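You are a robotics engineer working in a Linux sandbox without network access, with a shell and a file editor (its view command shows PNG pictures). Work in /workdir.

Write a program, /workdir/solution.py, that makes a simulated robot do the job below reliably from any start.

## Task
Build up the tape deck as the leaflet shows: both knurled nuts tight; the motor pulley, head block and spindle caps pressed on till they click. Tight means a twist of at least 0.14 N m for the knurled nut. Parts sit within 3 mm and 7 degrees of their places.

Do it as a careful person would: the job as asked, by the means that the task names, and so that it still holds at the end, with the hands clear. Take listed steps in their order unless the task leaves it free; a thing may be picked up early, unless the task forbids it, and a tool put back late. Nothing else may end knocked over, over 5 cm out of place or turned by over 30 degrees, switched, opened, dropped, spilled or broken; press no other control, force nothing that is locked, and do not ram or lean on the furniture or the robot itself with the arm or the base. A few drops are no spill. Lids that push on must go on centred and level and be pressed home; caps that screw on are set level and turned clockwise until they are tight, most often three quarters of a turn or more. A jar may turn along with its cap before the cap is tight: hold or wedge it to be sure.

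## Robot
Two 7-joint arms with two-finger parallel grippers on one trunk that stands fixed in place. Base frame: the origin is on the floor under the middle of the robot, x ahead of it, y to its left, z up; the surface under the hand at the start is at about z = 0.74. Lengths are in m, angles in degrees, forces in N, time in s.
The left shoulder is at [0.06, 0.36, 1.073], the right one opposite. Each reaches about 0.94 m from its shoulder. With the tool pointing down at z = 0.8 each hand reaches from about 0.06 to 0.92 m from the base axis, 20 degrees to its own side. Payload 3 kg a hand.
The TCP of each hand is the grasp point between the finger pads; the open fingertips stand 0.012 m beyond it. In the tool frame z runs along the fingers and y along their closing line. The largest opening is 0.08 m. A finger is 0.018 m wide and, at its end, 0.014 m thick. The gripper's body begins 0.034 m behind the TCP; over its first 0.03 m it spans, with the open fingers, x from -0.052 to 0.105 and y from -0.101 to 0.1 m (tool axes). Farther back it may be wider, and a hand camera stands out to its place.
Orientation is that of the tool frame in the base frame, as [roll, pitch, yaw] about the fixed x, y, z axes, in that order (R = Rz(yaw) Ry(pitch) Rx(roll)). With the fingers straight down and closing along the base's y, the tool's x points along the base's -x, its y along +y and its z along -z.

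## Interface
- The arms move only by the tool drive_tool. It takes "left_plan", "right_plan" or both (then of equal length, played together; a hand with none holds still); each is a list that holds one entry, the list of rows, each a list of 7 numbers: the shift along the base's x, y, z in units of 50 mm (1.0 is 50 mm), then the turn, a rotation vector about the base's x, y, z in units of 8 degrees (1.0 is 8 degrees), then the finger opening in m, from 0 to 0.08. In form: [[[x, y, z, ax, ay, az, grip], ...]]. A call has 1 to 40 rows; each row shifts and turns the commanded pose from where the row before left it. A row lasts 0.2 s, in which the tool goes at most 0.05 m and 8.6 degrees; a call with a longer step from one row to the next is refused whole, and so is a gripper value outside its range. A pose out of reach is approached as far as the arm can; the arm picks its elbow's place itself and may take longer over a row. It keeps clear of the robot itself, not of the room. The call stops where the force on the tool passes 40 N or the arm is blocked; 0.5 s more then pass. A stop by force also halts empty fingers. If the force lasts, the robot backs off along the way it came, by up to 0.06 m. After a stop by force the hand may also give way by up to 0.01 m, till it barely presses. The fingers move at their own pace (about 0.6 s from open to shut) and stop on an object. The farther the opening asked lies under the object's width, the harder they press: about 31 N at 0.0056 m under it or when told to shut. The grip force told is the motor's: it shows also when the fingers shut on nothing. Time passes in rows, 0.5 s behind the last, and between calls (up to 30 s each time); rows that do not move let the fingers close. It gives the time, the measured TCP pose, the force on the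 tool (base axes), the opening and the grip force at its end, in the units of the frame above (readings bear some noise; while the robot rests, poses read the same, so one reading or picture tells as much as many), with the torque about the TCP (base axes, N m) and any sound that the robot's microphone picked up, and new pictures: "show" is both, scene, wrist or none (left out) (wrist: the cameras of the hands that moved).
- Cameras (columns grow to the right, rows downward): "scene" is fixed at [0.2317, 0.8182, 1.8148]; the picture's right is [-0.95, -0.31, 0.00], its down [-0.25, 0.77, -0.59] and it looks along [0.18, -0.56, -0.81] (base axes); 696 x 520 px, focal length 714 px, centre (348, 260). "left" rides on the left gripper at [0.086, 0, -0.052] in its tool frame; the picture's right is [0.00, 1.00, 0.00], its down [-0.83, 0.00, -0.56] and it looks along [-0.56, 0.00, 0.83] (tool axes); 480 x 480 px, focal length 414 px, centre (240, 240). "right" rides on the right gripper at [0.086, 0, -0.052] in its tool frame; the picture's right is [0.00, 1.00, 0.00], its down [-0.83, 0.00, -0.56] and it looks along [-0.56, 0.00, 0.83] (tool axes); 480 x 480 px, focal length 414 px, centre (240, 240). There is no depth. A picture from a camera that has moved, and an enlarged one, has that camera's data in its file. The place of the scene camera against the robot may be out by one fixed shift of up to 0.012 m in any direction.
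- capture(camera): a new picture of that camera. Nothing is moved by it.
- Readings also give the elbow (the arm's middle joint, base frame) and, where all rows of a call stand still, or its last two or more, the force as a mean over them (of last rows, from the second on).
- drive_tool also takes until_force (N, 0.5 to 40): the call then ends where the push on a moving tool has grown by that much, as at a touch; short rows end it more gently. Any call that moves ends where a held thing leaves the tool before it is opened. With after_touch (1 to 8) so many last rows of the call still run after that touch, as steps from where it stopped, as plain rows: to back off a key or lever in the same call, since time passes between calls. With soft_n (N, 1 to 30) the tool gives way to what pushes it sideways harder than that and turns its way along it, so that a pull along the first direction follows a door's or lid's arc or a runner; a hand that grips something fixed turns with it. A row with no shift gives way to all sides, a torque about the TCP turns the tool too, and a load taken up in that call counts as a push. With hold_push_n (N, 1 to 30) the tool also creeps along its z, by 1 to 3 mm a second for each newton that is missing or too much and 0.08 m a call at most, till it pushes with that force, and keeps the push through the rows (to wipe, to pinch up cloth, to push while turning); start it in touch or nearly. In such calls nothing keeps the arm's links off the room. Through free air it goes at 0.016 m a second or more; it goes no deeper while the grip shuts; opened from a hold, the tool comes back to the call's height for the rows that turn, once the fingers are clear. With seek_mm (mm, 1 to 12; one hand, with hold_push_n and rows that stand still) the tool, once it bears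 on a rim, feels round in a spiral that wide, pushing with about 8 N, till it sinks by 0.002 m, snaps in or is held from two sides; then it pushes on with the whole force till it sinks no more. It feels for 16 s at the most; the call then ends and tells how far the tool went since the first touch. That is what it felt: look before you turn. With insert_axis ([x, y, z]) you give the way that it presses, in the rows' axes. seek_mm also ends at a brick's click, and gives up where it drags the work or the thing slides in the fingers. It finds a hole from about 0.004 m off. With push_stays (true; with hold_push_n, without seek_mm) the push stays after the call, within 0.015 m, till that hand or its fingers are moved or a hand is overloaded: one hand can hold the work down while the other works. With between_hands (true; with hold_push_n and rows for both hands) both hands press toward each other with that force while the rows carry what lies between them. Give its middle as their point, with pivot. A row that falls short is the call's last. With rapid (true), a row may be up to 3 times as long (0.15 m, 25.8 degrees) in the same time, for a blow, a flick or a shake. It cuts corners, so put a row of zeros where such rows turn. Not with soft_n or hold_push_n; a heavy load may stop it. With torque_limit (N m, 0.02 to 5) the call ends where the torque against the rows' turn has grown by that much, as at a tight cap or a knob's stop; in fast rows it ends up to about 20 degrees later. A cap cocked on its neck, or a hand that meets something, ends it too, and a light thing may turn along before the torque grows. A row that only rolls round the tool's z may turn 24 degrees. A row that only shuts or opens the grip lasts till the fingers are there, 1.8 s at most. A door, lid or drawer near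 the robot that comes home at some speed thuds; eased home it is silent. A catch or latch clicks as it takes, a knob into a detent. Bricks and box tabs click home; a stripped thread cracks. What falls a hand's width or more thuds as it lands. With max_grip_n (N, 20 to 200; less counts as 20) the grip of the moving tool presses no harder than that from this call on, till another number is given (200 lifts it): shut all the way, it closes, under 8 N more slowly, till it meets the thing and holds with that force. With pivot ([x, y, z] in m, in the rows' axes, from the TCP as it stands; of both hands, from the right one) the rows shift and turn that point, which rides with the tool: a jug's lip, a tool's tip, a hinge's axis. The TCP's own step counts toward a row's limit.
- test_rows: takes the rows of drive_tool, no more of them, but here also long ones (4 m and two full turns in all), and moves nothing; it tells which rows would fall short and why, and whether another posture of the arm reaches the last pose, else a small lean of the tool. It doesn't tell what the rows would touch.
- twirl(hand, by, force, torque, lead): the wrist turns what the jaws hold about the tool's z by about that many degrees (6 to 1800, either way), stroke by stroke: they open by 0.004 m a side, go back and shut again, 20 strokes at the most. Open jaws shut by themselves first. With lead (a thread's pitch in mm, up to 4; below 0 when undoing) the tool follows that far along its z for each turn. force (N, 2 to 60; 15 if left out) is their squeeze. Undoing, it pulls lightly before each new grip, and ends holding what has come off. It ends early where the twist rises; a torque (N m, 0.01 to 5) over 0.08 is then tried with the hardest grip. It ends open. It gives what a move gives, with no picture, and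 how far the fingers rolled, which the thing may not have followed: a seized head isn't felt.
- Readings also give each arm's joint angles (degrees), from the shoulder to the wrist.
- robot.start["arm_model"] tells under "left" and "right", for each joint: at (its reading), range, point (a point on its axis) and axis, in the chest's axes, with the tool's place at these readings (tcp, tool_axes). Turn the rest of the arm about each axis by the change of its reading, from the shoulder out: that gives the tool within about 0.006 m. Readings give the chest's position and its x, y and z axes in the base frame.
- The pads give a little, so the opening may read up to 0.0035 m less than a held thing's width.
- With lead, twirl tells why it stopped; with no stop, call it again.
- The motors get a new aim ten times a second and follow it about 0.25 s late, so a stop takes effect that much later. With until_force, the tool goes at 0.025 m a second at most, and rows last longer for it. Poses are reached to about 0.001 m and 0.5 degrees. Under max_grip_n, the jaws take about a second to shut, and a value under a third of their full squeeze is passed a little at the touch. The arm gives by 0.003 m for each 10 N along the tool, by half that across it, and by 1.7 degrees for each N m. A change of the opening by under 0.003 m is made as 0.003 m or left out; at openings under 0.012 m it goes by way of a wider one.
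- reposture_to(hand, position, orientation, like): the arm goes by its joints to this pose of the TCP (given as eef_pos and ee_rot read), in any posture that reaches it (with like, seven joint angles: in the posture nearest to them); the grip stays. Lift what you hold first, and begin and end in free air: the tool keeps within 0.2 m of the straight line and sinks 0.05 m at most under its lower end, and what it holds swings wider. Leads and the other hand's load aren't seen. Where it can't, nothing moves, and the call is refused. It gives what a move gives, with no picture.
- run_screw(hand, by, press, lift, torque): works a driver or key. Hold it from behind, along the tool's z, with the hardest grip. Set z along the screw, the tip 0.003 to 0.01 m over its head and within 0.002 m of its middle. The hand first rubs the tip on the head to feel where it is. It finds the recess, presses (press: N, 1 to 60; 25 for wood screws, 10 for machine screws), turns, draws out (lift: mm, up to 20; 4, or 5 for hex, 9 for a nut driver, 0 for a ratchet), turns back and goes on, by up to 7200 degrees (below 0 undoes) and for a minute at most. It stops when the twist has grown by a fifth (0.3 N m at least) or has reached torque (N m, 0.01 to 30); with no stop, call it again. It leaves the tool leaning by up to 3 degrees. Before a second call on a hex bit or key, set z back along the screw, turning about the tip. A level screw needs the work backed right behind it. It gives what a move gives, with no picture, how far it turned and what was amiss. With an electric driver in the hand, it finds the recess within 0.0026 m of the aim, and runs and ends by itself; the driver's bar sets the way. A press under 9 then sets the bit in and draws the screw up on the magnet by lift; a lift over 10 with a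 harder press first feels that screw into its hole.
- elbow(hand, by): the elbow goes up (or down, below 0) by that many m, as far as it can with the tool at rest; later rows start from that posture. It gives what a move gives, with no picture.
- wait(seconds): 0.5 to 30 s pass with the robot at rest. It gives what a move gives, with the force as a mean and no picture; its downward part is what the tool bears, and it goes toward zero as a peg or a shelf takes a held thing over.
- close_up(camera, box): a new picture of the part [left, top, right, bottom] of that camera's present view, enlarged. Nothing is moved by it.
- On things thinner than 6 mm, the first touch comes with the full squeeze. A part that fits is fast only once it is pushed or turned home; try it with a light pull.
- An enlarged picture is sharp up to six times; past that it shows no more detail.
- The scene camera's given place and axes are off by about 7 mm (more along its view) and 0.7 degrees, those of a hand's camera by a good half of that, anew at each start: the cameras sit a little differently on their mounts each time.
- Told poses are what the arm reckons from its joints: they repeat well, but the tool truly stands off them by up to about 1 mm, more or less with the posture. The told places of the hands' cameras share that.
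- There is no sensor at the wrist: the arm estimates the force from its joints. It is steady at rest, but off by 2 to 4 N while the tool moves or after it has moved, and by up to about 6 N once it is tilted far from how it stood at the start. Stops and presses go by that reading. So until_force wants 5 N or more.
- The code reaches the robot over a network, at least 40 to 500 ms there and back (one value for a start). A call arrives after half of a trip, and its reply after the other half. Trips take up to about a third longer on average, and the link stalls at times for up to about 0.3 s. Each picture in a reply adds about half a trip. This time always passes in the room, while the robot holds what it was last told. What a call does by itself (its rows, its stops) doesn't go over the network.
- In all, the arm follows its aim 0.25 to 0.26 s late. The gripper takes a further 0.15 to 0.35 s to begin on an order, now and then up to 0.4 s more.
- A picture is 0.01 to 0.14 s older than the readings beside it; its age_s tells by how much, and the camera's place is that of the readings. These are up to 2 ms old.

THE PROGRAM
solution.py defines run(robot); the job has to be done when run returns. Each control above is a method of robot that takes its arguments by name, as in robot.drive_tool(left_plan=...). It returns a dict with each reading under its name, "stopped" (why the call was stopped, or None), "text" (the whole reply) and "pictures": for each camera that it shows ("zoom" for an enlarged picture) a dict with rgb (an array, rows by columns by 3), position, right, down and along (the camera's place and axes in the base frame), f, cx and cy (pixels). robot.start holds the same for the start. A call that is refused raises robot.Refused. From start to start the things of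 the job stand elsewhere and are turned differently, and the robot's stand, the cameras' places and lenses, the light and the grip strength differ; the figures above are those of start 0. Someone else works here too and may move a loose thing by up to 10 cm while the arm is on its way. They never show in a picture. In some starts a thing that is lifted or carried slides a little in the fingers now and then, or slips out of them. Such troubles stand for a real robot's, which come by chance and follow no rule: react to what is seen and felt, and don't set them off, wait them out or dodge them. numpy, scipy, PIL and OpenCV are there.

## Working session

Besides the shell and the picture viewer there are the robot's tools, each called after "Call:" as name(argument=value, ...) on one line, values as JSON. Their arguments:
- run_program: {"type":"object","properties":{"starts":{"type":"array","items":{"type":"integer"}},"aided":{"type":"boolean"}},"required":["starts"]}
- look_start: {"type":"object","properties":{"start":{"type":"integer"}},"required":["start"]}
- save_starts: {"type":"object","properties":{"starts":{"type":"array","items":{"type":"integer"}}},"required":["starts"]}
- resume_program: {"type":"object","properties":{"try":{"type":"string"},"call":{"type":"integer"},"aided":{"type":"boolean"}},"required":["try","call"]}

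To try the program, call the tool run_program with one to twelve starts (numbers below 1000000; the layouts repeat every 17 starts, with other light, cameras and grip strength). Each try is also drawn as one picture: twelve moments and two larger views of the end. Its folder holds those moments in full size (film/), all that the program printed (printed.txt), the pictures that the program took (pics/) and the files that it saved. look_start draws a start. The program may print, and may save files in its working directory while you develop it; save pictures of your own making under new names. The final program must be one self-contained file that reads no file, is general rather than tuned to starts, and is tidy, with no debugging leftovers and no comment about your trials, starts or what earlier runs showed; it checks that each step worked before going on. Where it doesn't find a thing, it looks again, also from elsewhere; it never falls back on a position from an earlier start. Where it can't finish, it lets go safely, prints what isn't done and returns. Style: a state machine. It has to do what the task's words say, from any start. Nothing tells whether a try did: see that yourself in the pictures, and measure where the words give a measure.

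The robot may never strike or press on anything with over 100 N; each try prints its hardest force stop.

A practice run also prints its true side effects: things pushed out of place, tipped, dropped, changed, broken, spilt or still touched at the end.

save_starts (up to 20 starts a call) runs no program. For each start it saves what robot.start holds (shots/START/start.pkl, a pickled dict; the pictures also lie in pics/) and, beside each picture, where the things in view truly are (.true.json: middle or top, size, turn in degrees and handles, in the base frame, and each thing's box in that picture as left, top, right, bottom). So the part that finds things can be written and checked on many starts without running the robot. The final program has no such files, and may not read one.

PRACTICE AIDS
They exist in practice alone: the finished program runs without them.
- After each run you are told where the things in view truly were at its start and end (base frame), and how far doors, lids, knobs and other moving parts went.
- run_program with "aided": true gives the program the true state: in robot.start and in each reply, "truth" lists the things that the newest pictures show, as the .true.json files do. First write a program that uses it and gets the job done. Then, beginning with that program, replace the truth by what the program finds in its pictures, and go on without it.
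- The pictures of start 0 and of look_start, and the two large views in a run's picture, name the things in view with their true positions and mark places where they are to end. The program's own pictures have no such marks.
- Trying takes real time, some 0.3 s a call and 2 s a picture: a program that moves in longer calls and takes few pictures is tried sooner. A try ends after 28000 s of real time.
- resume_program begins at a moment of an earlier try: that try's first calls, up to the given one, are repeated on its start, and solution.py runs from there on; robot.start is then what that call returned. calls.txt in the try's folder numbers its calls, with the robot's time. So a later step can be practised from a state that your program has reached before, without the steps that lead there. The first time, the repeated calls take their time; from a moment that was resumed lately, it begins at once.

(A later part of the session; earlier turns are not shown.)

```bash
cd /workdir && cat src/h_bench.py src/f_space.py
```

```text
# ---------------------------------------------------------------- what is on the bench

BENCH_AREA = np.array([[0.2, -0.58], [0.95, 0.65]])
LIKELY = 0.06       # the least worth of a sighting that is more than chance
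PLATE_SEARCH = (0.01, 0.01, 0.01, 0.2, 0.2, 0.1), (10, 7, 5, 3, 2, 1)       # freedom and reaches
PLATE_TIPS = np.array([0 * X, 22 * X, -22 * X, 45 * X, -45 * X, 11 * Y, -11 * Y]) * DEG


def best_fit(shape, poses, views, reaches, freedom, least, **options):
    """The best supported of the fits that start at these poses, if it is supported enough."""
    fits = [refine(shape, pose, views, np.array(reaches) * MM, freedom, **options) for pose in poses]
    return max((fit for fit in fits if fit.support >= least), key=lambda fit: fit.evidence, default=None)


def level_freedom(across, upward, yaw):
    return np.array([across * MM, across * MM, upward * MM, 1e-4, 1e-4, yaw * DEG])


class Bench:
    """The deck as far as it is built up, the fixtures and the loose things."""

    def __init__(self):
        self.deck, self.assembly, self.filled = None, DECK, []
        self.leaflet, self.boards, self.plate_home = None, [], None
        self.loose = []
        self.blanks = []        # sightings that a closer look did not bear out

    @property
    def table(self):
        return TABLE if self.deck is None else self.deck[2, 3]

    def seat_pose(self, seat):
        return self.deck @ frame(None, seat.place)

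    def build_up(self, seats):
        self.assembly, self.filled = DECK, list(seats)
        for seat in self.filled:
            self.assembly = self.assembly.joined(seat.kind.shape, seat.place)

    def blockers(self, without=None):
        """The large things that hide others."""
        return [(self.assembly, self.deck), *([(LEAFLET, self.leaflet)] if self.leaflet is not None else []),
                *((part.kind.shape, part.pose) for part in self.loose
                  if part.kind is PLATE and part is not without)]

    def things(self, without=None):
        if not self.boards:
            return [(UNSEEN, frame(None, TABLE * Z))]
        clutter = [(CLUTTER, pose @ frame(np.diag([1, np.sign(pose[1, 3] - self.deck[1, 3]), 1])))
                   for _, pose in self.boards if without is None or self.remoteness(without.middle) < 0.1]
        return [*self.blockers(without), *self.boards, *clutter, *(
            (part.kind.shape, part.pose) for part in self.loose
            if part.kind is not PLATE and part is not without and not part.spare)]

    def space(self, without=None, near=None):
        """The room over the whole bench or, more finely, near a place."""
        grid = (Grid(BENCH_AREA[0] - 0.15, BENCH_AREA[1] + 0.15, 3 * MM) if near is None
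                else Grid(near[:2] - 0.2, near[:2] + 0.2, MM))
        return Space(self.things(without), self.table, grid)

    def remoteness(self, place):
        """How far a place is from the nearest board."""
        return min(np.linalg.norm(np.maximum(np.abs(apply(invert(pose), place)[:2]) - (0.155, 0.085), 0))
                   for _, pose in self.boards)

    def grounds(self, spot, radius):
        """The heights of the surfaces that a part may lie on near a spot, the nearest first."""
        tops = [(self.deck, (127, 85), DECK_TOP), *((pose, (155, 85), BOARD_TOP) for _, pose in self.boards)]
        if any(seat.kind is PLATE for seat in self.filled):
            tops.insert(0, (self.deck @ frame(None, (0, -47 * MM, 0)), (98, 22), DECK_TOP + 27))
        heights = [next((top for pose, half, top in tops if (np.abs(
            apply(invert(pose), np.r_[spot[:2], 0] + radius * way)[:2]) < np.array(half) * MM).all()), 0)
            for way in (0 * X, X, Y, -X, -Y)]
        return [self.table + height * MM for height in dict.fromkeys(heights)]

    def find_deck(self, views):
        poses = [shifted(pose, -DECK_TOP * MM * Z) for pose in find_rectangles(
            views, BENCH_AREA, self.table + DECK_TOP * MM, (125.6, 84.2), 4)] + [self.deck] * (self.deck is not None)
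        fit = best_fit(self.assembly, poses, views, (10, 7, 4, 2, 1), level_freedom(10, 2, 2), 0.35, slack=4 * MM)
        if fit is None:
            raise Setback("the deck is not in sight")
        self.deck = frame(fit.pose[:3, :3], (*fit.pose[:2, 3], self.table))

    def calibrate(self, views, mounts):
        """Fits the deck to all views at once, and with it how these cameras sit."""
        fit = best_fit(self.assembly, [self.deck], views, (10, 7, 5, 3, 2, 1.5, 1, 1, 0.7),
                       level_freedom(10, 0.4, 2), 0.45, slack=0.7 * MM, mounts=mounts)
        if fit is None:
            raise Setback("the pictures of the deck do not agree")
        note("calibrated", fit.support, fit.pose[:3, 3], [twist_between(frame(), m.error) * 1e3 for m in mounts])  #D
        self.deck = fit.pose

    def deck_in(self, view, blockers):
        """The deck's pose as one view has it."""
        fit = best_fit(self.assembly, [self.deck], [view], (4, 3, 2, 1.5, 1, 0.7), level_freedom(2, 0.6, 0.4),
                       0.4, blockers=blockers, slack=0.05 * MM)
        if fit is None:
            raise Surprise("the deck is not where it was")
        note("  deck", fit.support, fit.length, twist_between(self.deck, fit.pose)[[0, 1, 2, 5]] * 1e3)  #D
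        show("deck", view, self.assembly, fit.pose)  #D
        return fit.pose

    def empty_seats(self, views):
        """The seats in sight on which no view has their part."""
        empty = []
        for seat in SEATS:
            others = Bench()
            others.build_up(other for other in SEATS if other is not seat)
            pose, blockers = self.seat_pose(seat), [(others.assembly, self.deck)]
            sightings = [locate(seat.kind, pose, [view], blockers, level_freedom(1.5, 0.5, 1)) for view in views]
            note("  review", seat.kind.name, [(seen.support, seen.colour, seen.length) for seen in sightings])  #D
            sightings = [seen for seen in sightings if seen.length > 20 * MM]
            if sightings and not any(seen.support > 0.4 and seen.colour > 0.3 for seen in sightings):
                empty.append(seat)
        return empty

    def find_leaflet(self, views):
        """Its foot is a long edge behind the deck that ends on both sides."""
        strokes = [(-0.21 * Y, 0.21 * Y, 1), (0.22 * Y, 0.28 * Y, -1.5), (-0.28 * Y, -0.22 * Y, -1.5)]
        x, y = self.deck[:2, 3]
        feet = find_figures(views, np.array([[x + 0.05, y - 0.25], [1.05, y + 0.25]]), self.table, strokes,
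                            np.arange(-30, 30) * DEG, 4)
        fit = best_fit(LEAFLET, [foot @ LEAFLET_LEAN for foot in feet], views, (12, 6, 3, 2, 1.5),
                       (0.01, 0.02, 0.0005, 0.02, 0.02, 0.03), 0.5, blockers=self.blockers()[:1])
        if fit is not None:
            self.leaflet = fit.pose

    def find_plate(self, views):
        """On its bars, or else wherever it has fallen, level or leaning."""
        blockers, plates = self.blockers(), []
        for tips, heights in ((PLATE_TIPS[:1], [BOARD_TOP + 12]), (PLATE_TIPS, [2, 20, DECK_TOP + 8, DECK_TOP + 35])):
            for height in heights:
                for top in find_rectangles(views, BENCH_AREA, self.table + (height + PLATE_TOP) * MM, (98, 22), 14):
                    pose, near = shifted(top, -PLATE_TOP * MM * Z), views_of(top[:3, 3], views, (), 4)
                    if near and colour_share(PLATE.shape, [pose] * len(near), near, blockers) > 0.45:
                        plates += [examine(PLATE, pose @ frame(turn(tip)), near, blockers, *PLATE_SEARCH)
                                   for tip in tips]
            plate = max(plates, key=lambda plate: plate.worth, default=None)
            if plate and plate.sure and (plate.support > 0.65 or len(tips) > 1):
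                self.loose.append(plate)
                return

    def find_boards(self, views):
        """The board that the plate came on has the bars."""
        poses = [shifted(pose, -BOARD_TOP * MM * Z) for pose in find_rectangles(
            views, BENCH_AREA, self.table + BOARD_TOP * MM, (155, 85), 10) if pose[0, 0] > 0.7]
        found = []
        while len(found) < 2:
            fit = best_fit(PLAIN_BOARD, poses, views, (5, 3, 2, 1, 1), level_freedom(10, 0.5, 2), 0.42,
                           blockers=self.blockers())
            if fit is None:
                raise Setback("the boards are not in sight")
            found.append(fit.pose)
            poses = [pose for pose in poses if np.linalg.norm(pose[:2, 3] - fit.pose[:2, 3]) > 0.17]
        found.sort(key=lambda pose: -np.linalg.norm((pose - self.plate_home)[:3, 3]))
        self.boards = list(zip(BOARDS, found))

    def is_on(self, part, seat):
        """Whether a part is on the pins of its seat."""
        x, y, z = apply(invert(self.seat_pose(seat)), part.middle) - part.kind.middle
        return np.hypot(x, y) < 3 * MM and z < seat.rise - 2 * MM and part.is_like(
            Sighting(seat.kind, self.seat_pose(seat)))

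    def is_loose(self, sighting):
        return not any(sighting.overlaps(Sighting(seat.kind, self.seat_pose(seat))) for seat in self.filled)

    def identify(self, kinds, views, spot, radius):
        """Sightings of the loose thing at a spot, the best first."""
        blockers = self.blockers()
        first = recognise(kinds, views, spot, radius, self.grounds(spot, 0)[0], blockers, (6, 2))
        again = [sighting for best in first[:1] if best.worth > LIKELY / 2
                 for ground in self.grounds(best.middle, 12 * MM)
                 for sighting in recognise([best.kind], views, best.middle, 8 * MM, ground, blockers, (5, 5))]
        return sorted(filter(self.is_loose, first + again), key=lambda sighting: -sighting.worth)

    def look_closer(self, part, views):
        """What close views show near a part, if anything, and whether that is beyond doubt."""
        blockers = self.blockers(without=part)
        if part.kind is PLATE:
            sightings = [examine(PLATE, part.pose @ frame(turn(yaw * Z) @ turn(tip / 2)), views, blockers,
                                 *PLATE_SEARCH) for yaw in (0, np.pi) for tip in PLATE_TIPS]
        else:
            sightings = [examine(part.kind, part.pose, views, blockers, ROUGH_FREEDOM),
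                         *self.identify(SMALL_KINDS, views, part.middle, 18 * MM),
                         *(sighting for ground in self.grounds(part.middle, 12 * MM) for sighting in recognise(
                             [part.kind], views, part.middle, 18 * MM, ground, blockers, (12, 12)))]
        sightings = sorted(filter(self.is_loose, sightings), key=lambda sighting: -sighting.worth)
        note("  closer", len(views), [(s.support, s.colour) for s in sightings[:1]], [(s.kind.name[:6], int(s.tilt / DEG), int(s.worth * 1e3)) for s in sightings if s is sightings[0] or not s.is_like(sightings[0])][:4])  #D
        if not sightings or not sightings[0].sure:
            return None, False
        best = sightings[0]
        return best, all(other.is_like(best) or other.worth < 0.9 * best.worth for other in sightings)

    def steadied(self, part, views):
        """The part's pose, fitted finely: stood square if it nearly does, and on what bears it."""
        kind, blockers = part.kind, self.blockers(without=part)
        blockers = [(shape, pose) for shape, pose in blockers if shape is not kind.shape]
        freedom = np.r_[np.full(3, 2 * MM), np.full(3, 8 * DEG)]
        pose = examine(kind, part.pose, views, blockers, freedom, (1.5, 1, 0.7, 0.5)).pose
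        note("  fine", apply(pose, kind.middle) * 1e3, pose[:3, 2], "low", (apply(pose, kind.points)[:, 2].min() - self.table) * 1e3)  #D
        middle, rotation = apply(pose, kind.middle), pose[:3, :3]
        for axis in (rotation.T[2:] if kind.round else rotation.T):
            if abs(axis[2]) > np.cos(5 * DEG):
                rotation, freedom[3:5] = turn_between(axis, np.sign(axis[2]) * Z) @ rotation, 1e-4
        pose = frame(rotation, middle - rotation @ kind.middle)
        gaps = np.array(self.grounds(middle, kind.radius)) - apply(pose, kind.points)[:, 2].min()
        if np.abs(gaps).min() < 2.5 * MM:
            pose, freedom[2] = shifted(pose, gaps[np.abs(gaps).argmin()] * Z), 0.05 * MM
        pose = examine(kind, pose, views, blockers, freedom, (1.5, 1, 0.7, 0.5)).pose
        for view in views: show("inspect", view, kind.shape, pose)  #D
        return pose

    def find_parts(self, views, wanted, thorough):
        """Looks for these kinds, one entry a part, wherever edges meet; if thorough, on the deck too."""
        kinds = [kind for kind in SMALL_KINDS if kind in wanted]
        middles = np.array([pose[:2, 3] for _, pose in self.boards])
        grid = Grid(middles.min(0) - (0.26, 0.32), middles.max(0) + (0.32, 0.22), 1.5 * MM)
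        spots = busy_spots(views, grid, self.table + 15 * MM, self.blockers(), 45)
        if thorough:
            spots += [spot for top in (DECK_TOP, DECK_TOP + 27) for spot in busy_spots(
                views, Grid(self.deck[:2, 3] - 0.16, self.deck[:2, 3] + 0.16, 1.5 * MM),
                self.table + (top + 8) * MM, self.blockers(), 12)
                if abs(self.grounds(spot, 0)[0] - self.table - top * MM) < MM]
        found = []
        for spot in spots:
            if not any(part.covers(spot) and part.worth > 2 * LIKELY for part in found):
                found += self.identify(kinds, views, spot, 20 * MM)[:1]
        for part in sorted(found, key=self.credit, reverse=True):
            if part.worth > LIKELY / 2 and not any(part.overlaps(other) for other in self.loose):
                part.spare = (part.worth < LIKELY
                              or sum(other.kind is part.kind for other in self.loose) >= wanted.count(part.kind))
                self.loose.append(part)

    def credit(self, part):
        """A sighting's worth, less for a far one and for one that came to nothing before."""
        blanks = sum(blank.kind is part.kind and blank.covers(part.middle) for blank in self.blanks)
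        return part.worth / (1 + self.remoteness(part.middle) / 0.12) / (1 + blanks)

    def take_stock(self, views, wanted):
        self.loose, again = [], bool(self.boards)
        self.find_leaflet(views)
        if PLATE in wanted:
            self.find_plate(views)
        if self.plate_home is None:
            if not self.loose:
                raise Setback("the head plate is not in sight")
            self.plate_home = self.loose[0].pose
        self.find_boards(views)
        self.find_parts(views, wanted, thorough=again)
# ---------------------------------------------------------------- room for the hand

TIP_ROOM, BODY_ROOM = 1.3 * MM, 4 * MM


def face_points(low, high, step):
    """Points all over the faces of a box, given in mm."""
    axes = [np.linspace(a, b, int(np.ceil((b - a) / step)) + 1) for a, b in zip(low, high)]
    points = np.stack(np.meshgrid(*axes), -1).reshape(-1, 3)
    return points[((points == low) | (points == high)).any(1)] * MM


@lru_cache(64)
def finger_points(opening):
    """Points on both fingers, which taper toward their tips, in the tool frame."""
    points = face_points((-9, 0, -33), (9, 14.5, 12), 3)
    points[:, 0] *= np.interp(points[:, 2], (-20 * MM, 0), (1.2, 1))
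    points[:, 1] *= np.interp(points[:, 2], (-20 * MM, 12 * MM), (1.83, 1))
    return np.vstack([apply(pose, points) for pose in finger_poses(frame(), opening)])


BODY_POINTS = np.vstack([
    face_points((-21, -102, -100), (21, 102, -34), 9), face_points((-52, -16, -84), (-30, 16, -49), 9),
    face_points((66, -16, -78), (106, 16, -39), 9),
    [(45 * MM * np.cos(angle), 45 * MM * np.sin(angle), z * MM)
     for angle in spread(0, 2 * np.pi, 0.2) for z in (-107, -120, -135, -150)]])


class Space:
    """Level by level, how far the nearest thing is. All things are taken to reach down to the table,
    so a pose that is free can be reached from straight above."""

    def __init__(self, things, table, grid):
        self.grid = grid
        self.heights = np.full(grid.size, table, np.float32)
        hulls = [apply(pose, corners) for shape, pose in things for corners in shape.hulls]
        for corners in sorted(hulls, key=lambda corners: corners[:, 2].max()):
            cells = np.rint(16 * (corners[:, :2] - grid.low) / grid.cell).astype(np.int32)[:, ::-1]
            top = table + np.rint((corners[:, 2].max() - table) / MM) * MM
            cv2.fillConvexPoly(self.heights, cv2.convexHull(cells.copy()), max(top, table), shift=4)
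        self.levels = np.unique(self.heights)
        self.gaps = np.full((len(self.levels) + 1, *grid.size), 255, np.uint8)
        for gaps, level in zip(self.gaps, self.levels):
            cells = cv2.distanceTransform((self.heights < level).astype(np.uint8), cv2.DIST_L2, 5)
            gaps[:] = np.minimum(4 * cells, 255)

    def cells(self, points):
        cells = self.grid.index(points).clip(0, np.array(self.grid.size) - 1)
        return cells[..., 0], cells[..., 1]

    def height(self, points):
        return self.heights[self.cells(points)]

    def gap(self, points):
        """The level distance from each point to the nearest thing that reaches its height."""
        return self.gaps[np.searchsorted(self.levels, points[..., 2]), *self.cells(points)] * (self.grid.cell / 4)

    def room(self, tools, points, below):
        """For each tool pose, the least gap around its points, which also keep that far above things."""
        tools = np.asarray(tools)
        return np.concatenate([
            self.gap(points @ some[:, :3, :3].transpose(0, 2, 1) + some[:, None, :3, 3] - below * Z).min(1)
            for some in np.array_split(tools, len(tools) // 200 + 1)])

    def body_room(self, tools):
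        return self.room(tools, BODY_POINTS, BODY_ROOM) - BODY_ROOM

    def finger_room(self, tools, opening):
        return self.room(tools, finger_points(opening), TIP_ROOM)

    def best_openings(self, tools, width, gaps):
        """For each tool pose about a part: the best opening, and how far the hand may then stray."""
        tools = np.asarray(tools)
        leeway = np.minimum(self.body_room(tools), self.finger_room(tools, width) * 2)
        free = leeway > 0
        choices = np.zeros((len(gaps), len(tools)))
        for choice, gap in zip(choices, gaps if free.any() else ()):
            choice[free] = np.minimum(self.finger_room(tools[free], width + 2 * gap), gap)
        return width + 2 * np.array(gaps)[choices.argmax(0)], np.minimum(leeway, choices.max(0))
```

```bash
cd /workdir && cat src/i_plan.py
```

```text
# ---------------------------------------------------------------- planning how to hold things

LEANS = np.arange(-35, 56, 5) * DEG
RELEASE_LEANS = np.arange(-35, 56, 2.5) * DEG
RELEASE_UPS = np.c_[np.sin(RELEASE_LEANS), 0 * RELEASE_LEANS, -np.cos(RELEASE_LEANS)]   # in the tool frame
HAND_BOTTOM = np.minimum((finger_points(0) @ RELEASE_UPS.T).min(0) - TIP_ROOM - 0.3 * MM,
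                         (BODY_POINTS @ RELEASE_UPS.T).min(0) - BODY_ROOM - 1 * MM)
PAD_SPOTS = np.array(list(product((0, -3, 3, -5.5, 5.5), (0,), (2, 5, 7.5, 9.5)))) * MM
MOST_DROP = 4.5 * MM
LEAST_LEEWAY = 0.7 * MM
ASKEW = 12 * DEG    # a part that sits more askew in the fingers is set down and taken anew
THIN = 6 * MM       # so is one that hangs by a pin thinner than this


@dataclass(eq=False)
class Hold:
    """A pose of the hand about a part of that width, with the opening to come or to leave by."""
    tool: np.ndarray
    held: np.ndarray            # the part's pose in the tool frame
    width: float
    opening: float
    value: float
    play: float = 0.0           # by how much the part is wider, should it not swing into line
    then: np.ndarray = None     # the hand's pose for taking the part anew
    arm: Arm = None


def count_alike(tool, others, reach):
    return sum(np.abs(tool[:3, :3] - other[:3, :3]).max() < 0.3 and np.linalg.norm((tool - other)[:2, 3]) < reach
               for other in others)


def safety(leeway):
    return np.interp(leeway / MM, (0, 2, 4, 8), (-2, 1, 2, 2.3))


def progress(kind, tilt):
    """How near a part is to standing upright, once it is let go at this tilt."""
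    return np.interp(tilt, np.r_[np.array([0, 0.4, 0.7, 1]) * kind.topple, np.array([90, 112, 125, 180]) * DEG],
                     (10, 9.2, 7.2, 3, 4.5, 3.2, 0, 0.5))


def release_values(kind, rotation, places):
    """For a part held so, at each release lean: its progress, and how far the hand reaches below it."""
    drop = np.maximum((kind.points @ rotation.T @ RELEASE_UPS.T).min(0) + places @ RELEASE_UPS.T - HAND_BOTTOM, 0)
    gain = progress(kind, kind.tilt(RELEASE_UPS @ rotation[:, 2])) - 0.35 * drop / MM
    return np.where(drop < MOST_DROP, gain, -np.inf), drop


def facing(kind, pose, up):
    """Of the two poses that a reversible part has, the one whose top is up."""
    if kind.reversible and pose[:3, 2] @ up < 0:
        return pose @ frame(turn(np.pi * X), kind.height * Z)
    return pose


def closing_lines(rotation, grip):
    """The nearly level directions in which the fingers can shut on a grip of a part turned so."""
    if grip.across is not None:
        lines = [rotation @ grip.across]
    elif abs(rotation[2, 2]) > np.cos(8 * DEG):
        lines = [rotation @ turn(angle * Z) @ X for angle in np.arange(0, 180, 15) * DEG]
    else:
        lines = [unit(np.cross(rotation[:, 2], Z))]
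    return [sign * line for line in lines for sign in (1, -1) if abs(line[2]) < np.sin(14 * DEG)]


def places_in_hand(kind, grip, rotation):
    """Where the part's origin may lie in the tool frame when it is turned so, and how well it is held."""
    line, points = grip.line @ rotation.T, kind.points @ rotation.T
    places = (PAD_SPOTS - line[1::max(3, len(line) // 9), None]).reshape(-1, 3)
    places = places[np.unique(np.rint(places / (1.5 * MM)), axis=0, return_index=True)[1]]
    x, _, z = np.moveaxis(line + places[:, None], -1, 0)
    on_pad = (np.abs(x) < 8 * MM) * np.interp(z / MM, (-6, -5, 8, 11.5), (0, 1, 1, 0.5), right=0)
    length = on_pad.sum(1)
    off_middle = np.abs((x * on_pad).sum(1)) / np.maximum(length, 1)
    off_balance = np.abs((rotation @ kind.middle + places)[:, 0])
    x, y, z = np.moveaxis(points + places[:, None], -1, 0)
    snags = ((np.abs(y) > grip.width / 2 + 0.6 * MM) & (np.abs(x) < 10.5 * MM) & (z < 13.2 * MM)
             | (np.abs(x) < 25 * MM) & (z < -29 * MM)).any(1)
    good = (length >= 4) & ~snags
    return places[good], (0.2 * np.minimum(length, 10) - (0.1 * off_middle + 0.015 * off_balance) / MM)[good]


def find_grasps(part, space, in_line, skew=0.0):
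    """Holds that the hand has room for: either in line with the part's axis, or at any lean.

    With a skew, the fingers come down that much turned and swing the part round as they shut.
    """
    kind, grasps = part.kind, []
    pose = facing(kind, part.pose, Z)
    pose = nudged(shifted(pose, part.middle - pose[:3, 3]), np.r_[0, 0, 0, skew * Z]) @ frame(None, -kind.middle)
    play = np.hypot(kind.height, 2 * kind.radius) * abs(np.sin(skew))
    bottom = min(apply(pose, kind.points)[:, 2].min(), space.height(part.middle))
    for rank, grip in enumerate(kind.grips):
        for line in closing_lines(pose[:3, :3], grip):
            yaw = np.arctan2(-line[0], line[1])
            roll = turn_between(turn(yaw * Z) @ Y, line)
            axis = (roll @ turn(yaw * Z)).T @ pose[:3, 2]
            for lean in [np.arctan2(axis[0], axis[2])] if in_line else LEANS:
                if abs(lean) > LEANS[-1] or in_line and abs(axis[1]) > 0.1:
                    continue
                rotation = roll @ tool_rotation(yaw, lean)
                in_hand = rotation.T @ pose[:3, :3]
                places, values = places_in_hand(kind, grip, in_hand)
                values = values - 0.3 * abs(lean) - 0.3 * rank
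                if not in_line:
                    values = values + release_values(kind, in_hand, places)[0].max(1)
                points = pose[:3, 3] - places @ rotation.T
                tips = points[:, 2] + (finger_points(grip.width) @ rotation[2]).min() - bottom
                usable = np.isfinite(values) & (tips > 0)
                if not usable.any():
                    continue
                tools = np.array([frame(rotation, point) for point in points[usable]])
                openings, leeway = space.best_openings(tools, grip.width + play, np.array([7, 5, 3.5, 2]) * MM)
                values = (values + 0.15 * np.minimum(tips, 4 * MM) / MM)[usable] + safety(leeway)
                grasps += [Hold(tools[i], facing(kind, invert(tools[i]) @ pose, -Z), grip.width, openings[i],
                                values[i], play) for i in np.argsort(-values)[:3]
                           if leeway[i] > LEAST_LEEWAY and openings[i] <= OPEN]
    return grasps


class Planner:
    """Plans the holds for one part on its way to one seat."""

    def __init__(self, bench, arms, part, seat, failed):
        self.bench, self.arms, self.part, self.seat, self.failed = bench, arms, part, seat, failed
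        self.space = bench.space(without=part)
        self.seat_space = bench.space(without=part, near=bench.seat_pose(seat)[:3, 3])

    def best_for(self, arm, holds, count=1):
        """The best of the holds that this arm reaches, its strain and earlier failures counted in."""
        chosen = []
        for hold in sorted(holds, key=lambda hold: -hold.value):
            if len(chosen) >= count and hold.value <= chosen[count - 1].value:
                break
            cost = 1.5 * arm.joints.strain(hold.tool, self.space) + 0.5 * arm.distance(hold.tool[:3, 3])
            if hold.then is not None and np.isfinite(cost):
                cost += min(3, *(other.joints.strain(hold.then, self.space) for other in self.arms))
            cost += 1.5 * count_alike(hold.tool, self.failed, 25 * MM)
            if np.isfinite(cost) and not count_alike(hold.tool, arm.dead_ends, 50 * MM):
                chosen = sorted([*chosen, replace(hold, arm=arm, value=hold.value - cost)],
                                key=lambda hold: -hold.value)
        return chosen[:count]

    def pick(self):
        """A hold with which the part can go straight to its seat, else one to set it down better."""
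        near = self.bench.space(without=self.part, near=self.part.middle)
        for sequel, count, skews in ((self.fit, 10, [0]), (self.rest, 4, [0]), (self.rest, 4, [-20, 20])):
            grasps = [grasp for skew in skews
                      for grasp in find_grasps(self.part, near, sequel == self.fit, skew * DEG)]
            pairs = [(grasp, sequel(grasp)) for arm in self.arms for grasp in self.best_for(arm, grasps, count)]
            if any(following for _, following in pairs):
                return max((pair for pair in pairs if pair[1]), key=lambda pair: pair[0].value + 0.7 * pair[1].value)[0]
        raise Setback(f"no hand can take the {self.part.kind.name} where it lies")

    def onto(self, grasp, pose, spins, space):
        """The hold that brings the part, grasped so, to a pose turned by one of the spins; or None."""
        tools = [pose @ frame(turn(spin * DEG * Z)) @ invert(grasp.held) for spin in spins]
        openings, leeway = space.best_openings(tools, grasp.width, np.array([5, 3.5, 2]) * MM)
        holds = [replace(grasp, tool=tool, opening=opening, value=safety(room) - 0.1 * abs(wrap(
            split_rotation(tool[:3, :3])[1] - grasp.arm.heading(tool[:3, 3]))))
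            for tool, opening, room in zip(tools, openings, leeway) if room > LEAST_LEEWAY]
        return next(iter(self.best_for(grasp.arm, holds)), None)

    def fit(self, grasp):
        """The hold that puts the part, grasped so, on the seat; or None."""
        if angle_between(grasp.held[:3, 2], -Z) > ASKEW or grasp.width < THIN:
            return None
        spins = range(0, 360, 10 if self.seat.kind.round else 360)
        return self.onto(grasp, self.bench.seat_pose(self.seat), spins, self.seat_space)

    @cached_property
    def spots(self):
        """Free level places between and on the boards, and how well each suits the next pick."""
        bench, radius = self.bench, self.part.kind.radius
        corners = np.vstack([apply(pose, np.array(list(product((-135, 135), (-65, 65), (0,)))) * MM)
                             for _, pose in bench.boards])[:, :2]
        points = Grid(corners.min(0), corners.max(0), 15 * MM).points(0).reshape(-1, 3)
        points = points[Delaunay(corners).find_simplex(points[:, :2]) >= 0]
        points[:, 2] = self.space.height(points)
        around = [self.space.height(points + (radius + 14 * MM) * turn(angle * Z) @ X)
                  for angle in np.arange(8) * np.pi / 4]
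        room = self.space.gap(points + 2 * MM * Z) - radius
        seat = bench.seat_pose(self.seat)[:3, 3]
        awkward = np.min([np.maximum(np.abs(np.linalg.norm((points - arm.joints.shoulder)[:, :2], axis=1)
                                            - 0.54) - 0.14, 0) + max(arm.distance(seat) - 0.74, 0) * 2
                          for arm in self.arms], 0)
        values = (np.minimum(room, 35 * MM) / (25 * MM) - awkward / (30 * MM)
                  - np.linalg.norm(points - self.part.middle, axis=1))
        good = ((np.abs(around - points[:, 2]) < MM).all(0) & (room > 14 * MM)
                & (points[:, 2] < bench.table + (BOARD_TOP + 1) * MM))
        best = np.flatnonzero(good)[np.argsort(-values[good])[:70]]
        return points[best], values[best]

    def rest(self, grasp):
        """The hold that sets the part, grasped so, down on a free place as upright as can be; or None."""
        kind, held, (spots, spot_values), holds = self.part.kind, grasp.held, self.spots, []
        if kind is PLATE and np.linalg.norm((self.part.pose - self.bench.plate_home)[:3, 3]) > 15 * MM:
            return self.onto(grasp, self.bench.plate_home, (0, 180), self.space)
        (gains,), (drops,) = release_values(kind, held[:3, :3], held[None, :3, 3])
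        opening = min(grasp.width + 12 * MM, OPEN)
        for i, yaw in product(np.argsort(-gains)[:3], np.arange(0, 360, 30) * DEG):
            if not np.isfinite(gains[i]) or not len(spots):
                break
            rotation = tool_rotation(yaw, RELEASE_LEANS[i])
            offset = rotation @ apply(held, kind.middle)
            offset[2] = (apply(held, kind.points) @ rotation[2]).min() - drops[i]
            tools = np.array([frame(rotation, spot - offset) for spot in spots])
            leeway = np.minimum(self.space.body_room(tools), self.space.finger_room(tools, opening))
            values = gains[i] + spot_values + np.minimum(leeway, 15 * MM) / (15 * MM)
            top, thens = rotation @ held[:3, 2], [None] * len(spots)
            if kind.tilt(top[2]) > kind.topple:
                righting = tool_rotation(np.arctan2(-top[1], -top[0]), -22 * DEG)
                thens = [frame(righting, spot + 16 * MM * Z) for spot in spots]
                values += np.interp(self.space.body_room(thens), (0, 15 * MM), (-3, 0))
            holds += [replace(grasp, tool=tool, opening=opening, value=value, then=then)
                      for tool, value, then, room in zip(tools, values, thens, leeway) if room > 5 * MM]
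        return next(iter(self.best_for(grasp.arm, holds)), None)

    def lookouts(self, arm, place, count):
        """Tool poses from which the camera sees a place from different sides."""
        heading, blockers = arm.heading(place), self.bench.blockers(without=self.part)
        above = arm.joints.shoulder + np.clip(arm.distance(place), 0.37, 0.73) * turn(heading * Z) @ X
        above[2] = max(place[2] + 0.13, TRAVEL_HEIGHTS[0] + 0.01)
        around = place + 12 * MM * np.array([Z, X, Y, -X, -Y])
        tools = []
        for yaw in heading + np.arange(-150, 151, 30) * DEG:
            for tool in (frame(tool_rotation(yaw), above + rise * Z) for rise in (0, 0.04, 0.08)):
                view = arm.lens.taken_from(tool)
                if (view.inside(view.project(around)[0], 30).all() and view.open_to(around, blockers).all()
                        and self.space.body_room([shifted(tool, -15 * MM * Z)])[0] > 12 * MM
                        and arm.joints.strain(tool, self.space) < 1.2):
                    tools.append(tool)
                    break
        chosen = []
        while tools and len(chosen) < count:
            apart = [min((angle_between(tool[:3, 0], other[:3, 0]) for other in chosen), default=0) for tool in tools]
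            effort = [angle_between(tool[:3, 0], (chosen or [arm.aim])[-1][:3, 0]) for tool in tools]
            chosen.append(tools.pop(int(np.argmax(np.minimum(apart, 90 * DEG) - 0.3 * np.array(effort)))))
        return chosen
```

```bash
cd /workdir && cat src/j_job.py
```

```text
# ---------------------------------------------------------------- the job

PATIENCE = 14           # setbacks for one seat
HOVER = 40 * MM
SLID = np.r_[np.array([0.4, 1, 3]) * MM, np.array([1, 0.1, 1]) * DEG]     # how a held part may have moved
SWUNG = np.r_[np.array([3, 1, 3]) * MM, np.array([1, 10, 1]) * DEG]
IN_PLACE = 2.4 * MM     # how far above its seat a part may end
SURVEY_HEIGHT = TABLE + 0.43
SURVEY_LANES = {"left": (0.38, 0.14), "right": (-0.33, -0.10)}
SURVEY_SWINGS = np.array([0, 60, -60]) * DEG


class State(Enum):
    SURVEY = auto()
    CHOOSE = auto()
    INSPECT = auto()
    PICK = auto()
    SET_DOWN = auto()
    FIT = auto()
    PRESS = auto()
    RELEASE = auto()
    CHECK = auto()
    PUSH = auto()
    TIGHTEN = auto()
    REVIEW = auto()
    RECOVER = auto()
    LEAVE = auto()
    END = auto()


def camera_at(place, yaw, lean):
    """The tool pose that brings the camera to a place."""
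    rotation = tool_rotation(yaw, lean)
    return frame(rotation, place - rotation @ CAMERA[:3, 3])


def survey_poses(hand, swing):
    outer, inner = SURVEY_LANES[hand]
    return [camera_at(np.array([x, y, SURVEY_HEIGHT]), swing, lean * DEG)
            for x, y, lean in ((0.4, outer, 34), (0.56, outer, 17), (0.56, inner, 17), (0.4, inner, 34))]


class Job:
    """The state machine. Each state is the method of its name, which returns the next state."""

    def __init__(self, robot):
        self.robot, self.bench = robot, Bench()
        self.arms = [Arm(robot, hand) for hand in HANDS]
        self.todo = list(SEATS)
        self.stale, self.calibrated, self.reviewed = True, False, False
        self.searches = 0       # surveys since a part was last found
        self.begin_seat()

    def begin_seat(self):
        self.part = None        # the loose part that is meant for the seat
        self.grasp = None       # how the fingers hold it
        self.placing = None     # the hold that brings it onto the seat, once it is on its way down
        self.target = None      # the seat's pose, as the hand over it sees it
        self.proud = 0.0        # how far above the seat the part was last seen
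        self.fastened = False
        self.failed, self.setbacks, self.moves, self.tries = [], 0, 0, 0
        for arm in self.arms:
            arm.dead_ends.clear()

    @property
    def seat(self):
        return self.todo[0]

    def run(self, state=State.SURVEY):
        while state is not State.END:
            note("%s t=%.0f" % (state.name, max(arm.reply["time"] for arm in self.arms)), self.todo and self.seat.kind.name, self.arm.hand, np.array(self.arm.read("joint angles"), int))  #D
            checkpoint(self, state)  #D
            try:
                state = getattr(self, state.name.lower())()
            except (Setback, self.robot.Refused) as trouble:
                print(f"{state.name.lower()}: {trouble}")
                note("TROUBLE", trouble)  #D
                self.setbacks += 1
                self.stale |= isinstance(trouble, Surprise)
                state = State.RECOVER if self.setbacks <= PATIENCE else State.LEAVE

    # Helpers

    def use(self, arm):
        """Gets the other arm out of the way of this one."""
        for other in self.arms:
            if other is not arm:
                other.park(self.bench.space())
        self.arm = arm
        return arm

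    def planner(self):
        return Planner(self.bench, self.arms, self.part, self.seat, self.failed)

    def views_from(self, arm, tools):
        """Sharp views from those of the poses that the arm gets to."""
        self.use(arm)
        arm.grip, space, views = OPEN, self.bench.space(), []
        for tool in tools:
            if np.isfinite(arm.joints.strain(tool, space)) and arm.try_travel(tool, space):
                views.append(arm.look_sharply())
        return views

    def around_deck(self, arm, distance):
        """Tool poses from which the camera sees the whole deck from several sides."""
        middle = apply(self.bench.deck, DECK_TOP * MM * Z)
        rotations = [tool_rotation(arm.heading(middle) + swing * DEG) for swing in (-65, 0, 65)]
        return [frame(rotation, middle - rotation @ apply(CAMERA, distance * Z)) for rotation in rotations]

    def carry(self, goal, space):
        self.arm.travel(goal, space, apply(self.grasp.held, self.part.kind.points[::3]))

    def weigh_up(self):
        """Measures how the part sits in the fingers, in which it may have slid or swung."""
        kind, held = self.part.kind, self.grasp.held
        view = self.arm.look_at(apply(self.arm.aim @ held, kind.middle), kind.radius + 12 * MM)
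        slid, swung = (locate(kind, held, [view.taken_from(frame())], (), freedom) for freedom in (SLID, SWUNG))
        seen = swung if swung.support > slid.support + 0.04 else slid
        note("  held", seen.support, seen.colour, twist_between(held, seen.pose)[:3] * 1e3, twist_between(held, seen.pose)[3:] / DEG, "at", seen.pose[:3, 3] * 1e3, "slid", slid.support, "swung", swung.support, twist_between(held, swung.pose)[[0, 2]] * 1e3, twist_between(held, swung.pose)[4] / DEG)  #D
        show("held", view.taken_from(frame()), kind.shape, seen.pose)  #D
        if seen.sure:
            self.grasp = replace(self.grasp, held=seen.pose)

    def sight_seat(self, blockers=()):
        """Finds the deck and with it the seat anew, free of the errors of the arm's posture."""
        view = self.arm.look()
        deck = self.bench.deck_in(view, blockers)
        self.target = deck @ frame(None, self.seat.place)
        return deck

    def let_go(self, opening, rise):
        self.arm.set_fingers(opening)
        self.grasp = None
        self.arm.lift(self.arm.aim[2, 3] + rise)

    # States

    def survey(self):
        """Looks over the whole bench with both hands, each time from another side."""
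        swing = SURVEY_SWINGS[self.searches % len(SURVEY_SWINGS)]
        self.searches += 1
        views = [view for arm in self.arms for view in self.views_from(arm, survey_poses(arm.hand, swing))]
        self.bench.find_deck(views)
        for arm in self.arms[::-1][:1 if self.calibrated else 2]:
            views += self.views_from(arm, self.around_deck(arm, 0.36))
        self.bench.calibrate(views, [] if self.calibrated else [arm.mount for arm in self.arms])
        self.calibrated = True
        self.bench.take_stock(views, [seat.kind for seat in self.todo])
        note("  stock", [(p.kind.name, p.middle, int(p.tilt / DEG), int(p.worth * 1e3), p.spare) for p in self.bench.loose])  #D
        self.stale = False
        return State.CHOOSE

    def choose(self):
        if not self.todo:
            return State.REVIEW
        place = self.bench.seat_pose(self.seat)[:3, 3]
        self.part = min((part for part in self.bench.loose if part.kind is self.seat.kind),
                        key=lambda part: (part.spare, part.spare or np.linalg.norm(part.middle - place)),
                        default=None)
        if self.part is None:
            raise Surprise(f"no {self.seat.kind.name} is in sight")
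        return State.INSPECT

    def inspect(self):
        """Looks at the part from close by, from more sides till it is plain how it lies."""
        part, planner = self.part, self.planner()
        arm = self.use(min(self.arms, key=lambda arm: arm.distance(part.middle)))
        arm.grip, views, seen = OPEN, [], None
        for tool in planner.lookouts(arm, part.middle, 4):
            if arm.try_travel(tool, self.bench.space()):
                views.append(arm.look_at(part.middle, part.kind.radius + 30 * MM))
            if len(views) > 1:
                seen, plain = self.bench.look_closer(part, views)
                if plain:
                    break
        if seen is None or seen.kind is not part.kind:
            self.bench.blanks.append(part)
            raise Surprise(f"the {part.kind.name} is not where it was seen")
        part.pose, part.spare, self.searches = self.bench.steadied(seen, views), False, 0
        return State.PICK

    def pick(self):
        part, planner = self.part, self.planner()
        grasp = planner.pick()
        note("  grasp", grasp.arm.hand, "lean", np.arcsin(grasp.tool[2, 0]) / DEG, "yaw", split_rotation(grasp.tool[:3, :3])[1] / DEG, "w", grasp.width, grasp.opening, "held", grasp.held[:3, 3] * 1e3, "v", grasp.value)  #D
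        arm = self.use(grasp.arm)
        arm.grip = grasp.opening
        self.failed.append(grasp.tool)
        arm.travel(shifted(grasp.tool, HOVER * Z), self.bench.space())
        view = arm.look_at(part.middle, part.kind.radius + 15 * MM)
        blockers = self.bench.blockers(without=part)
        seen = locate(part.kind, part.pose, [view], blockers, level_freedom(2, 0.5, 2))
        note("  hover", seen.support, seen.colour, (seen.middle - part.middle) * 1e3)  #D
        show("hover", view, part.kind.shape, seen.pose)  #D
        if not seen.sure:
            raise Setback(f"the {part.kind.name} has moved")
        if self.bench.is_on(seen, self.seat):
            self.placing = grasp
            return State.CHECK
        tool = seen.pose @ invert(part.pose) @ grasp.tool
        arm.go(shifted(tool, HOVER * Z))
        if arm.feel_down(tool[2, 3], 4 * MM) > 2.5 * MM:
            raise Setback(f"the fingers met something beside the {part.kind.name}")
        views = [view, arm.look_at(seen.middle, part.kind.radius + 10 * MM)]
        closer = locate(part.kind, seen.pose, views, blockers, level_freedom(2, 2, 2))
        note("  bottom", closer.support, closer.colour, (closer.middle - seen.middle) * 1e3)  #D
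        show("bottom", views[1], part.kind.shape, closer.pose)  #D
        lying = invert(arm.aim) @ closer.pose
        arm.grasp(grasp.width, grasp.play)
        held = facing(part.kind, lying, -Z) if arm.opening > grasp.width + 1.5 * MM else grasp.held
        missed = apply(lying, part.kind.middle) * (1, 0, 1) - apply(held, part.kind.middle)
        missed[1] += apply(grasp.held, part.kind.middle)[1]
        self.grasp = replace(grasp, held=shifted(held, missed), width=max(grasp.width, arm.opening))
        arm.lift(arm.aim[2, 3] + HOVER)
        self.failed.pop()
        return State.FIT

    def set_down(self):
        """Puts the part down where and how it can be taken better."""
        planner, arm = self.planner(), self.arm
        hold = planner.rest(self.grasp) or replace(self.grasp, tool=shifted(self.grasp.tool, MM * Z))
        note("  rest", "lean", np.arcsin(hold.tool[2, 0]) / DEG, "yaw", split_rotation(hold.tool[:3, :3])[1] / DEG, hold.tool[:3, 3], "tilt", tilt_of(hold.tool @ hold.held) / DEG)  #D
        self.failed.append(hold.tool)
        self.carry(shifted(hold.tool, 20 * MM * Z), planner.space)
        arm.settle(shifted(hold.tool, 20 * MM * Z), 1.5 * MM)
        if arm.feel_down(hold.tool[2, 3] - 0.5 * MM) > 7 * MM:
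            raise Surprise("something lies where the part was to be set down")
        self.failed.pop()
        self.part.pose = arm.aim @ self.grasp.held
        self.let_go(hold.opening, HOVER)
        self.moves += 1
        if self.moves > 3:
            raise Setback(f"the {self.part.kind.name} is hard to stand up")
        return State.SURVEY if self.stale else State.INSPECT

    def fit(self):
        """Brings the part over its seat and lowers it onto its pins, feeling for them if it catches."""
        planner, arm, seat = self.planner(), self.arm, self.seat
        hold = planner.fit(self.grasp)
        if hold is None:
            return State.SET_DOWN
        self.failed.append(hold.tool)
        self.carry(shifted(hold.tool, (seat.rise + 30 * MM) * Z), planner.space)
        self.weigh_up()
        if angle_between(self.grasp.held[:3, 2], -Z) > ASKEW:
            return State.SET_DOWN
        self.sight_seat([(seat.kind.shape, arm.aim @ self.grasp.held)])
        seated = self.target @ invert(self.bench.seat_pose(seat)) @ hold.tool @ hold.held
        arm.settle(shifted(seated @ invert(self.grasp.held), (seat.rise + 3 * MM) * Z), 0.65 * MM)
        self.placing, arm.clicked = hold, False
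        for attempt in range(4):
            home = (seated @ invert(self.grasp.held))[2, 3]
            proud = arm.feel_down(home - 1.5 * MM) - 1.5 * MM
            note("  proud", proud * 1e3, "xy", (arm.measured - seated @ invert(self.grasp.held))[:2, 3] * 1e3)  #D
            if proud < seat.rest + IN_PLACE:
                self.failed.pop()
                return State.PRESS if seat.clicks else State.RELEASE
            if attempt % 2:
                self.weigh_up()
            else:
                arm.drive([arm.aim] * 2, hold_push_n=6, seek_mm=3)
        raise Setback(f"the {seat.kind.name} does not go onto its seat")

    def press(self):
        self.fastened = self.arm.press()
        return State.RELEASE

    def release(self):
        self.let_go(self.placing.opening, HOVER + 10 * MM)
        return State.CHECK

    def check(self):
        """Sees whether the part is on its seat, and how far down."""
        arm, seat = self.arm, self.seat
        expected = self.bench.seat_pose(seat) @ frame(None, (0, 0, 0 if self.fastened else seat.rest))
        deck = self.sight_seat([(seat.kind.shape, expected)])
        expected = deck @ invert(self.bench.deck) @ expected
        view = arm.look_at(apply(expected, seat.kind.middle), seat.kind.radius + 12 * MM)
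        seen = locate(seat.kind, expected, [view], [(self.bench.assembly, deck)],
                      np.r_[0.3 * MM, 0.3 * MM, 3 * MM, 2 * DEG, 2 * DEG, 1 * DEG])
        self.proud = seen.pose[2, 3] - self.target[2, 3]
        note("  check", seen.support, seen.colour, twist_between(self.target, seen.pose)[:3] * 1e3, tilt_of(seen.pose) / DEG)  #D
        show("check", view, seat.kind.shape, seen.pose)  #D
        if not seen.sure:
            self.placing, self.fastened = None, False
            raise Surprise(f"the {seat.kind.name} is not on its seat")
        if seat.screws and not (self.fastened and self.proud < IN_PLACE):
            return State.TIGHTEN
        if seat.clicks and not self.fastened or self.proud > IN_PLACE:
            return State.PUSH
        if self.part in self.bench.loose:
            self.bench.loose.remove(self.part)
        self.todo.pop(0)
        self.bench.build_up([seat for seat in SEATS if seat not in self.todo])
        self.begin_seat()
        return State.SURVEY if self.stale and self.todo else State.CHOOSE

    def over_seat(self, height):
        """The upright tool pose, turned as the hand is now, with the TCP so far above the part's top."""
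        yaw = split_rotation(self.arm.aim[:3, :3])[1]
        return frame(tool_rotation(yaw), self.target[:3, 3] + (self.proud + self.seat.kind.height + height) * Z)

    def push(self):
        """Presses a part that is not yet home with the shut fingertips."""
        self.tries += 1
        if self.tries > 3:
            return State.LEAVE
        arm, tool = self.arm, self.over_seat(12 * MM)
        arm.set_fingers(0.0)
        arm.settle(shifted(tool, 5 * MM * Z), MM)
        arm.feel_down(tool[2, 3] - 4 * MM, MM)
        arm.clicked = False
        self.fastened = arm.press() or self.fastened or self.tries > 1
        arm.lift(tool[2, 3] + HOVER)
        arm.set_fingers(self.placing.opening)
        return State.CHECK

    def tighten(self):
        """Runs the nut down, with a turn to spare, and wrings it tight."""
        self.tries += 1
        if self.tries > 4:
            return State.LEAVE
        arm, tool, opening = self.arm, self.over_seat(1.5 * MM), 2 * NUT.radius + 12 * MM
        arm.set_fingers(opening)
        arm.settle(shifted(tool, 14 * MM * Z), 0.65 * MM)
        if arm.feel_down(tool[2, 3]) > 2.5 * MM:
            raise Setback("the fingers do not get round the nut")
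        arm.grip = opening
        arm.twirl(360 * (self.proud / NUT_PITCH + 2))
        arm.wring(2 * NUT.radius)
        self.fastened = True
        self.let_go(opening, HOVER)
        return State.CHECK

    def review(self):
        """Looks over the finished deck; what is not on its seat is to be done again."""
        views = self.views_from(self.arm, self.around_deck(self.arm, 0.3))
        self.todo = self.bench.empty_seats(views)
        if not self.todo or self.reviewed:
            return State.LEAVE
        self.reviewed = True
        self.bench.build_up([seat for seat in SEATS if seat not in self.todo])
        return State.SURVEY

    def recover(self):
        """Gets the hand clear and goes on from what is known."""
        arm = self.arm
        if arm.load is None:
            self.grasp = None
            arm.set_fingers(min(max(arm.grip, arm.opening + 6 * MM), OPEN))
        if self.placing is not None and arm.load is None:
            arm.lift(self.placing.tool[2, 3] + HOVER + 10 * MM)
            return State.CHECK
        self.placing = None
        arm.lift(TRAVEL_HEIGHTS[0])
        if arm.load is not None:
            return State.SET_DOWN if self.stale or self.setbacks % 3 == 0 else State.FIT
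        return State.SURVEY if self.stale or self.part is None else State.INSPECT

    def leave(self):
        """Lets go of whatever is held, takes the hands away and tells what is not done."""
        steps = [self.set_down] * (self.arm.load is not None) + [
            partial(arm.park, self.bench.space()) for arm in self.arms]
        for step in steps:
            try:
                step()
            except (Setback, self.robot.Refused) as trouble:
                print(f"leave: {trouble}")
        print("Not done: " + ", ".join(seat.kind.name for seat in self.todo) if self.todo
              else "The tape deck is built up.")
        return State.END


def run(robot):
    Job(robot).run()
```

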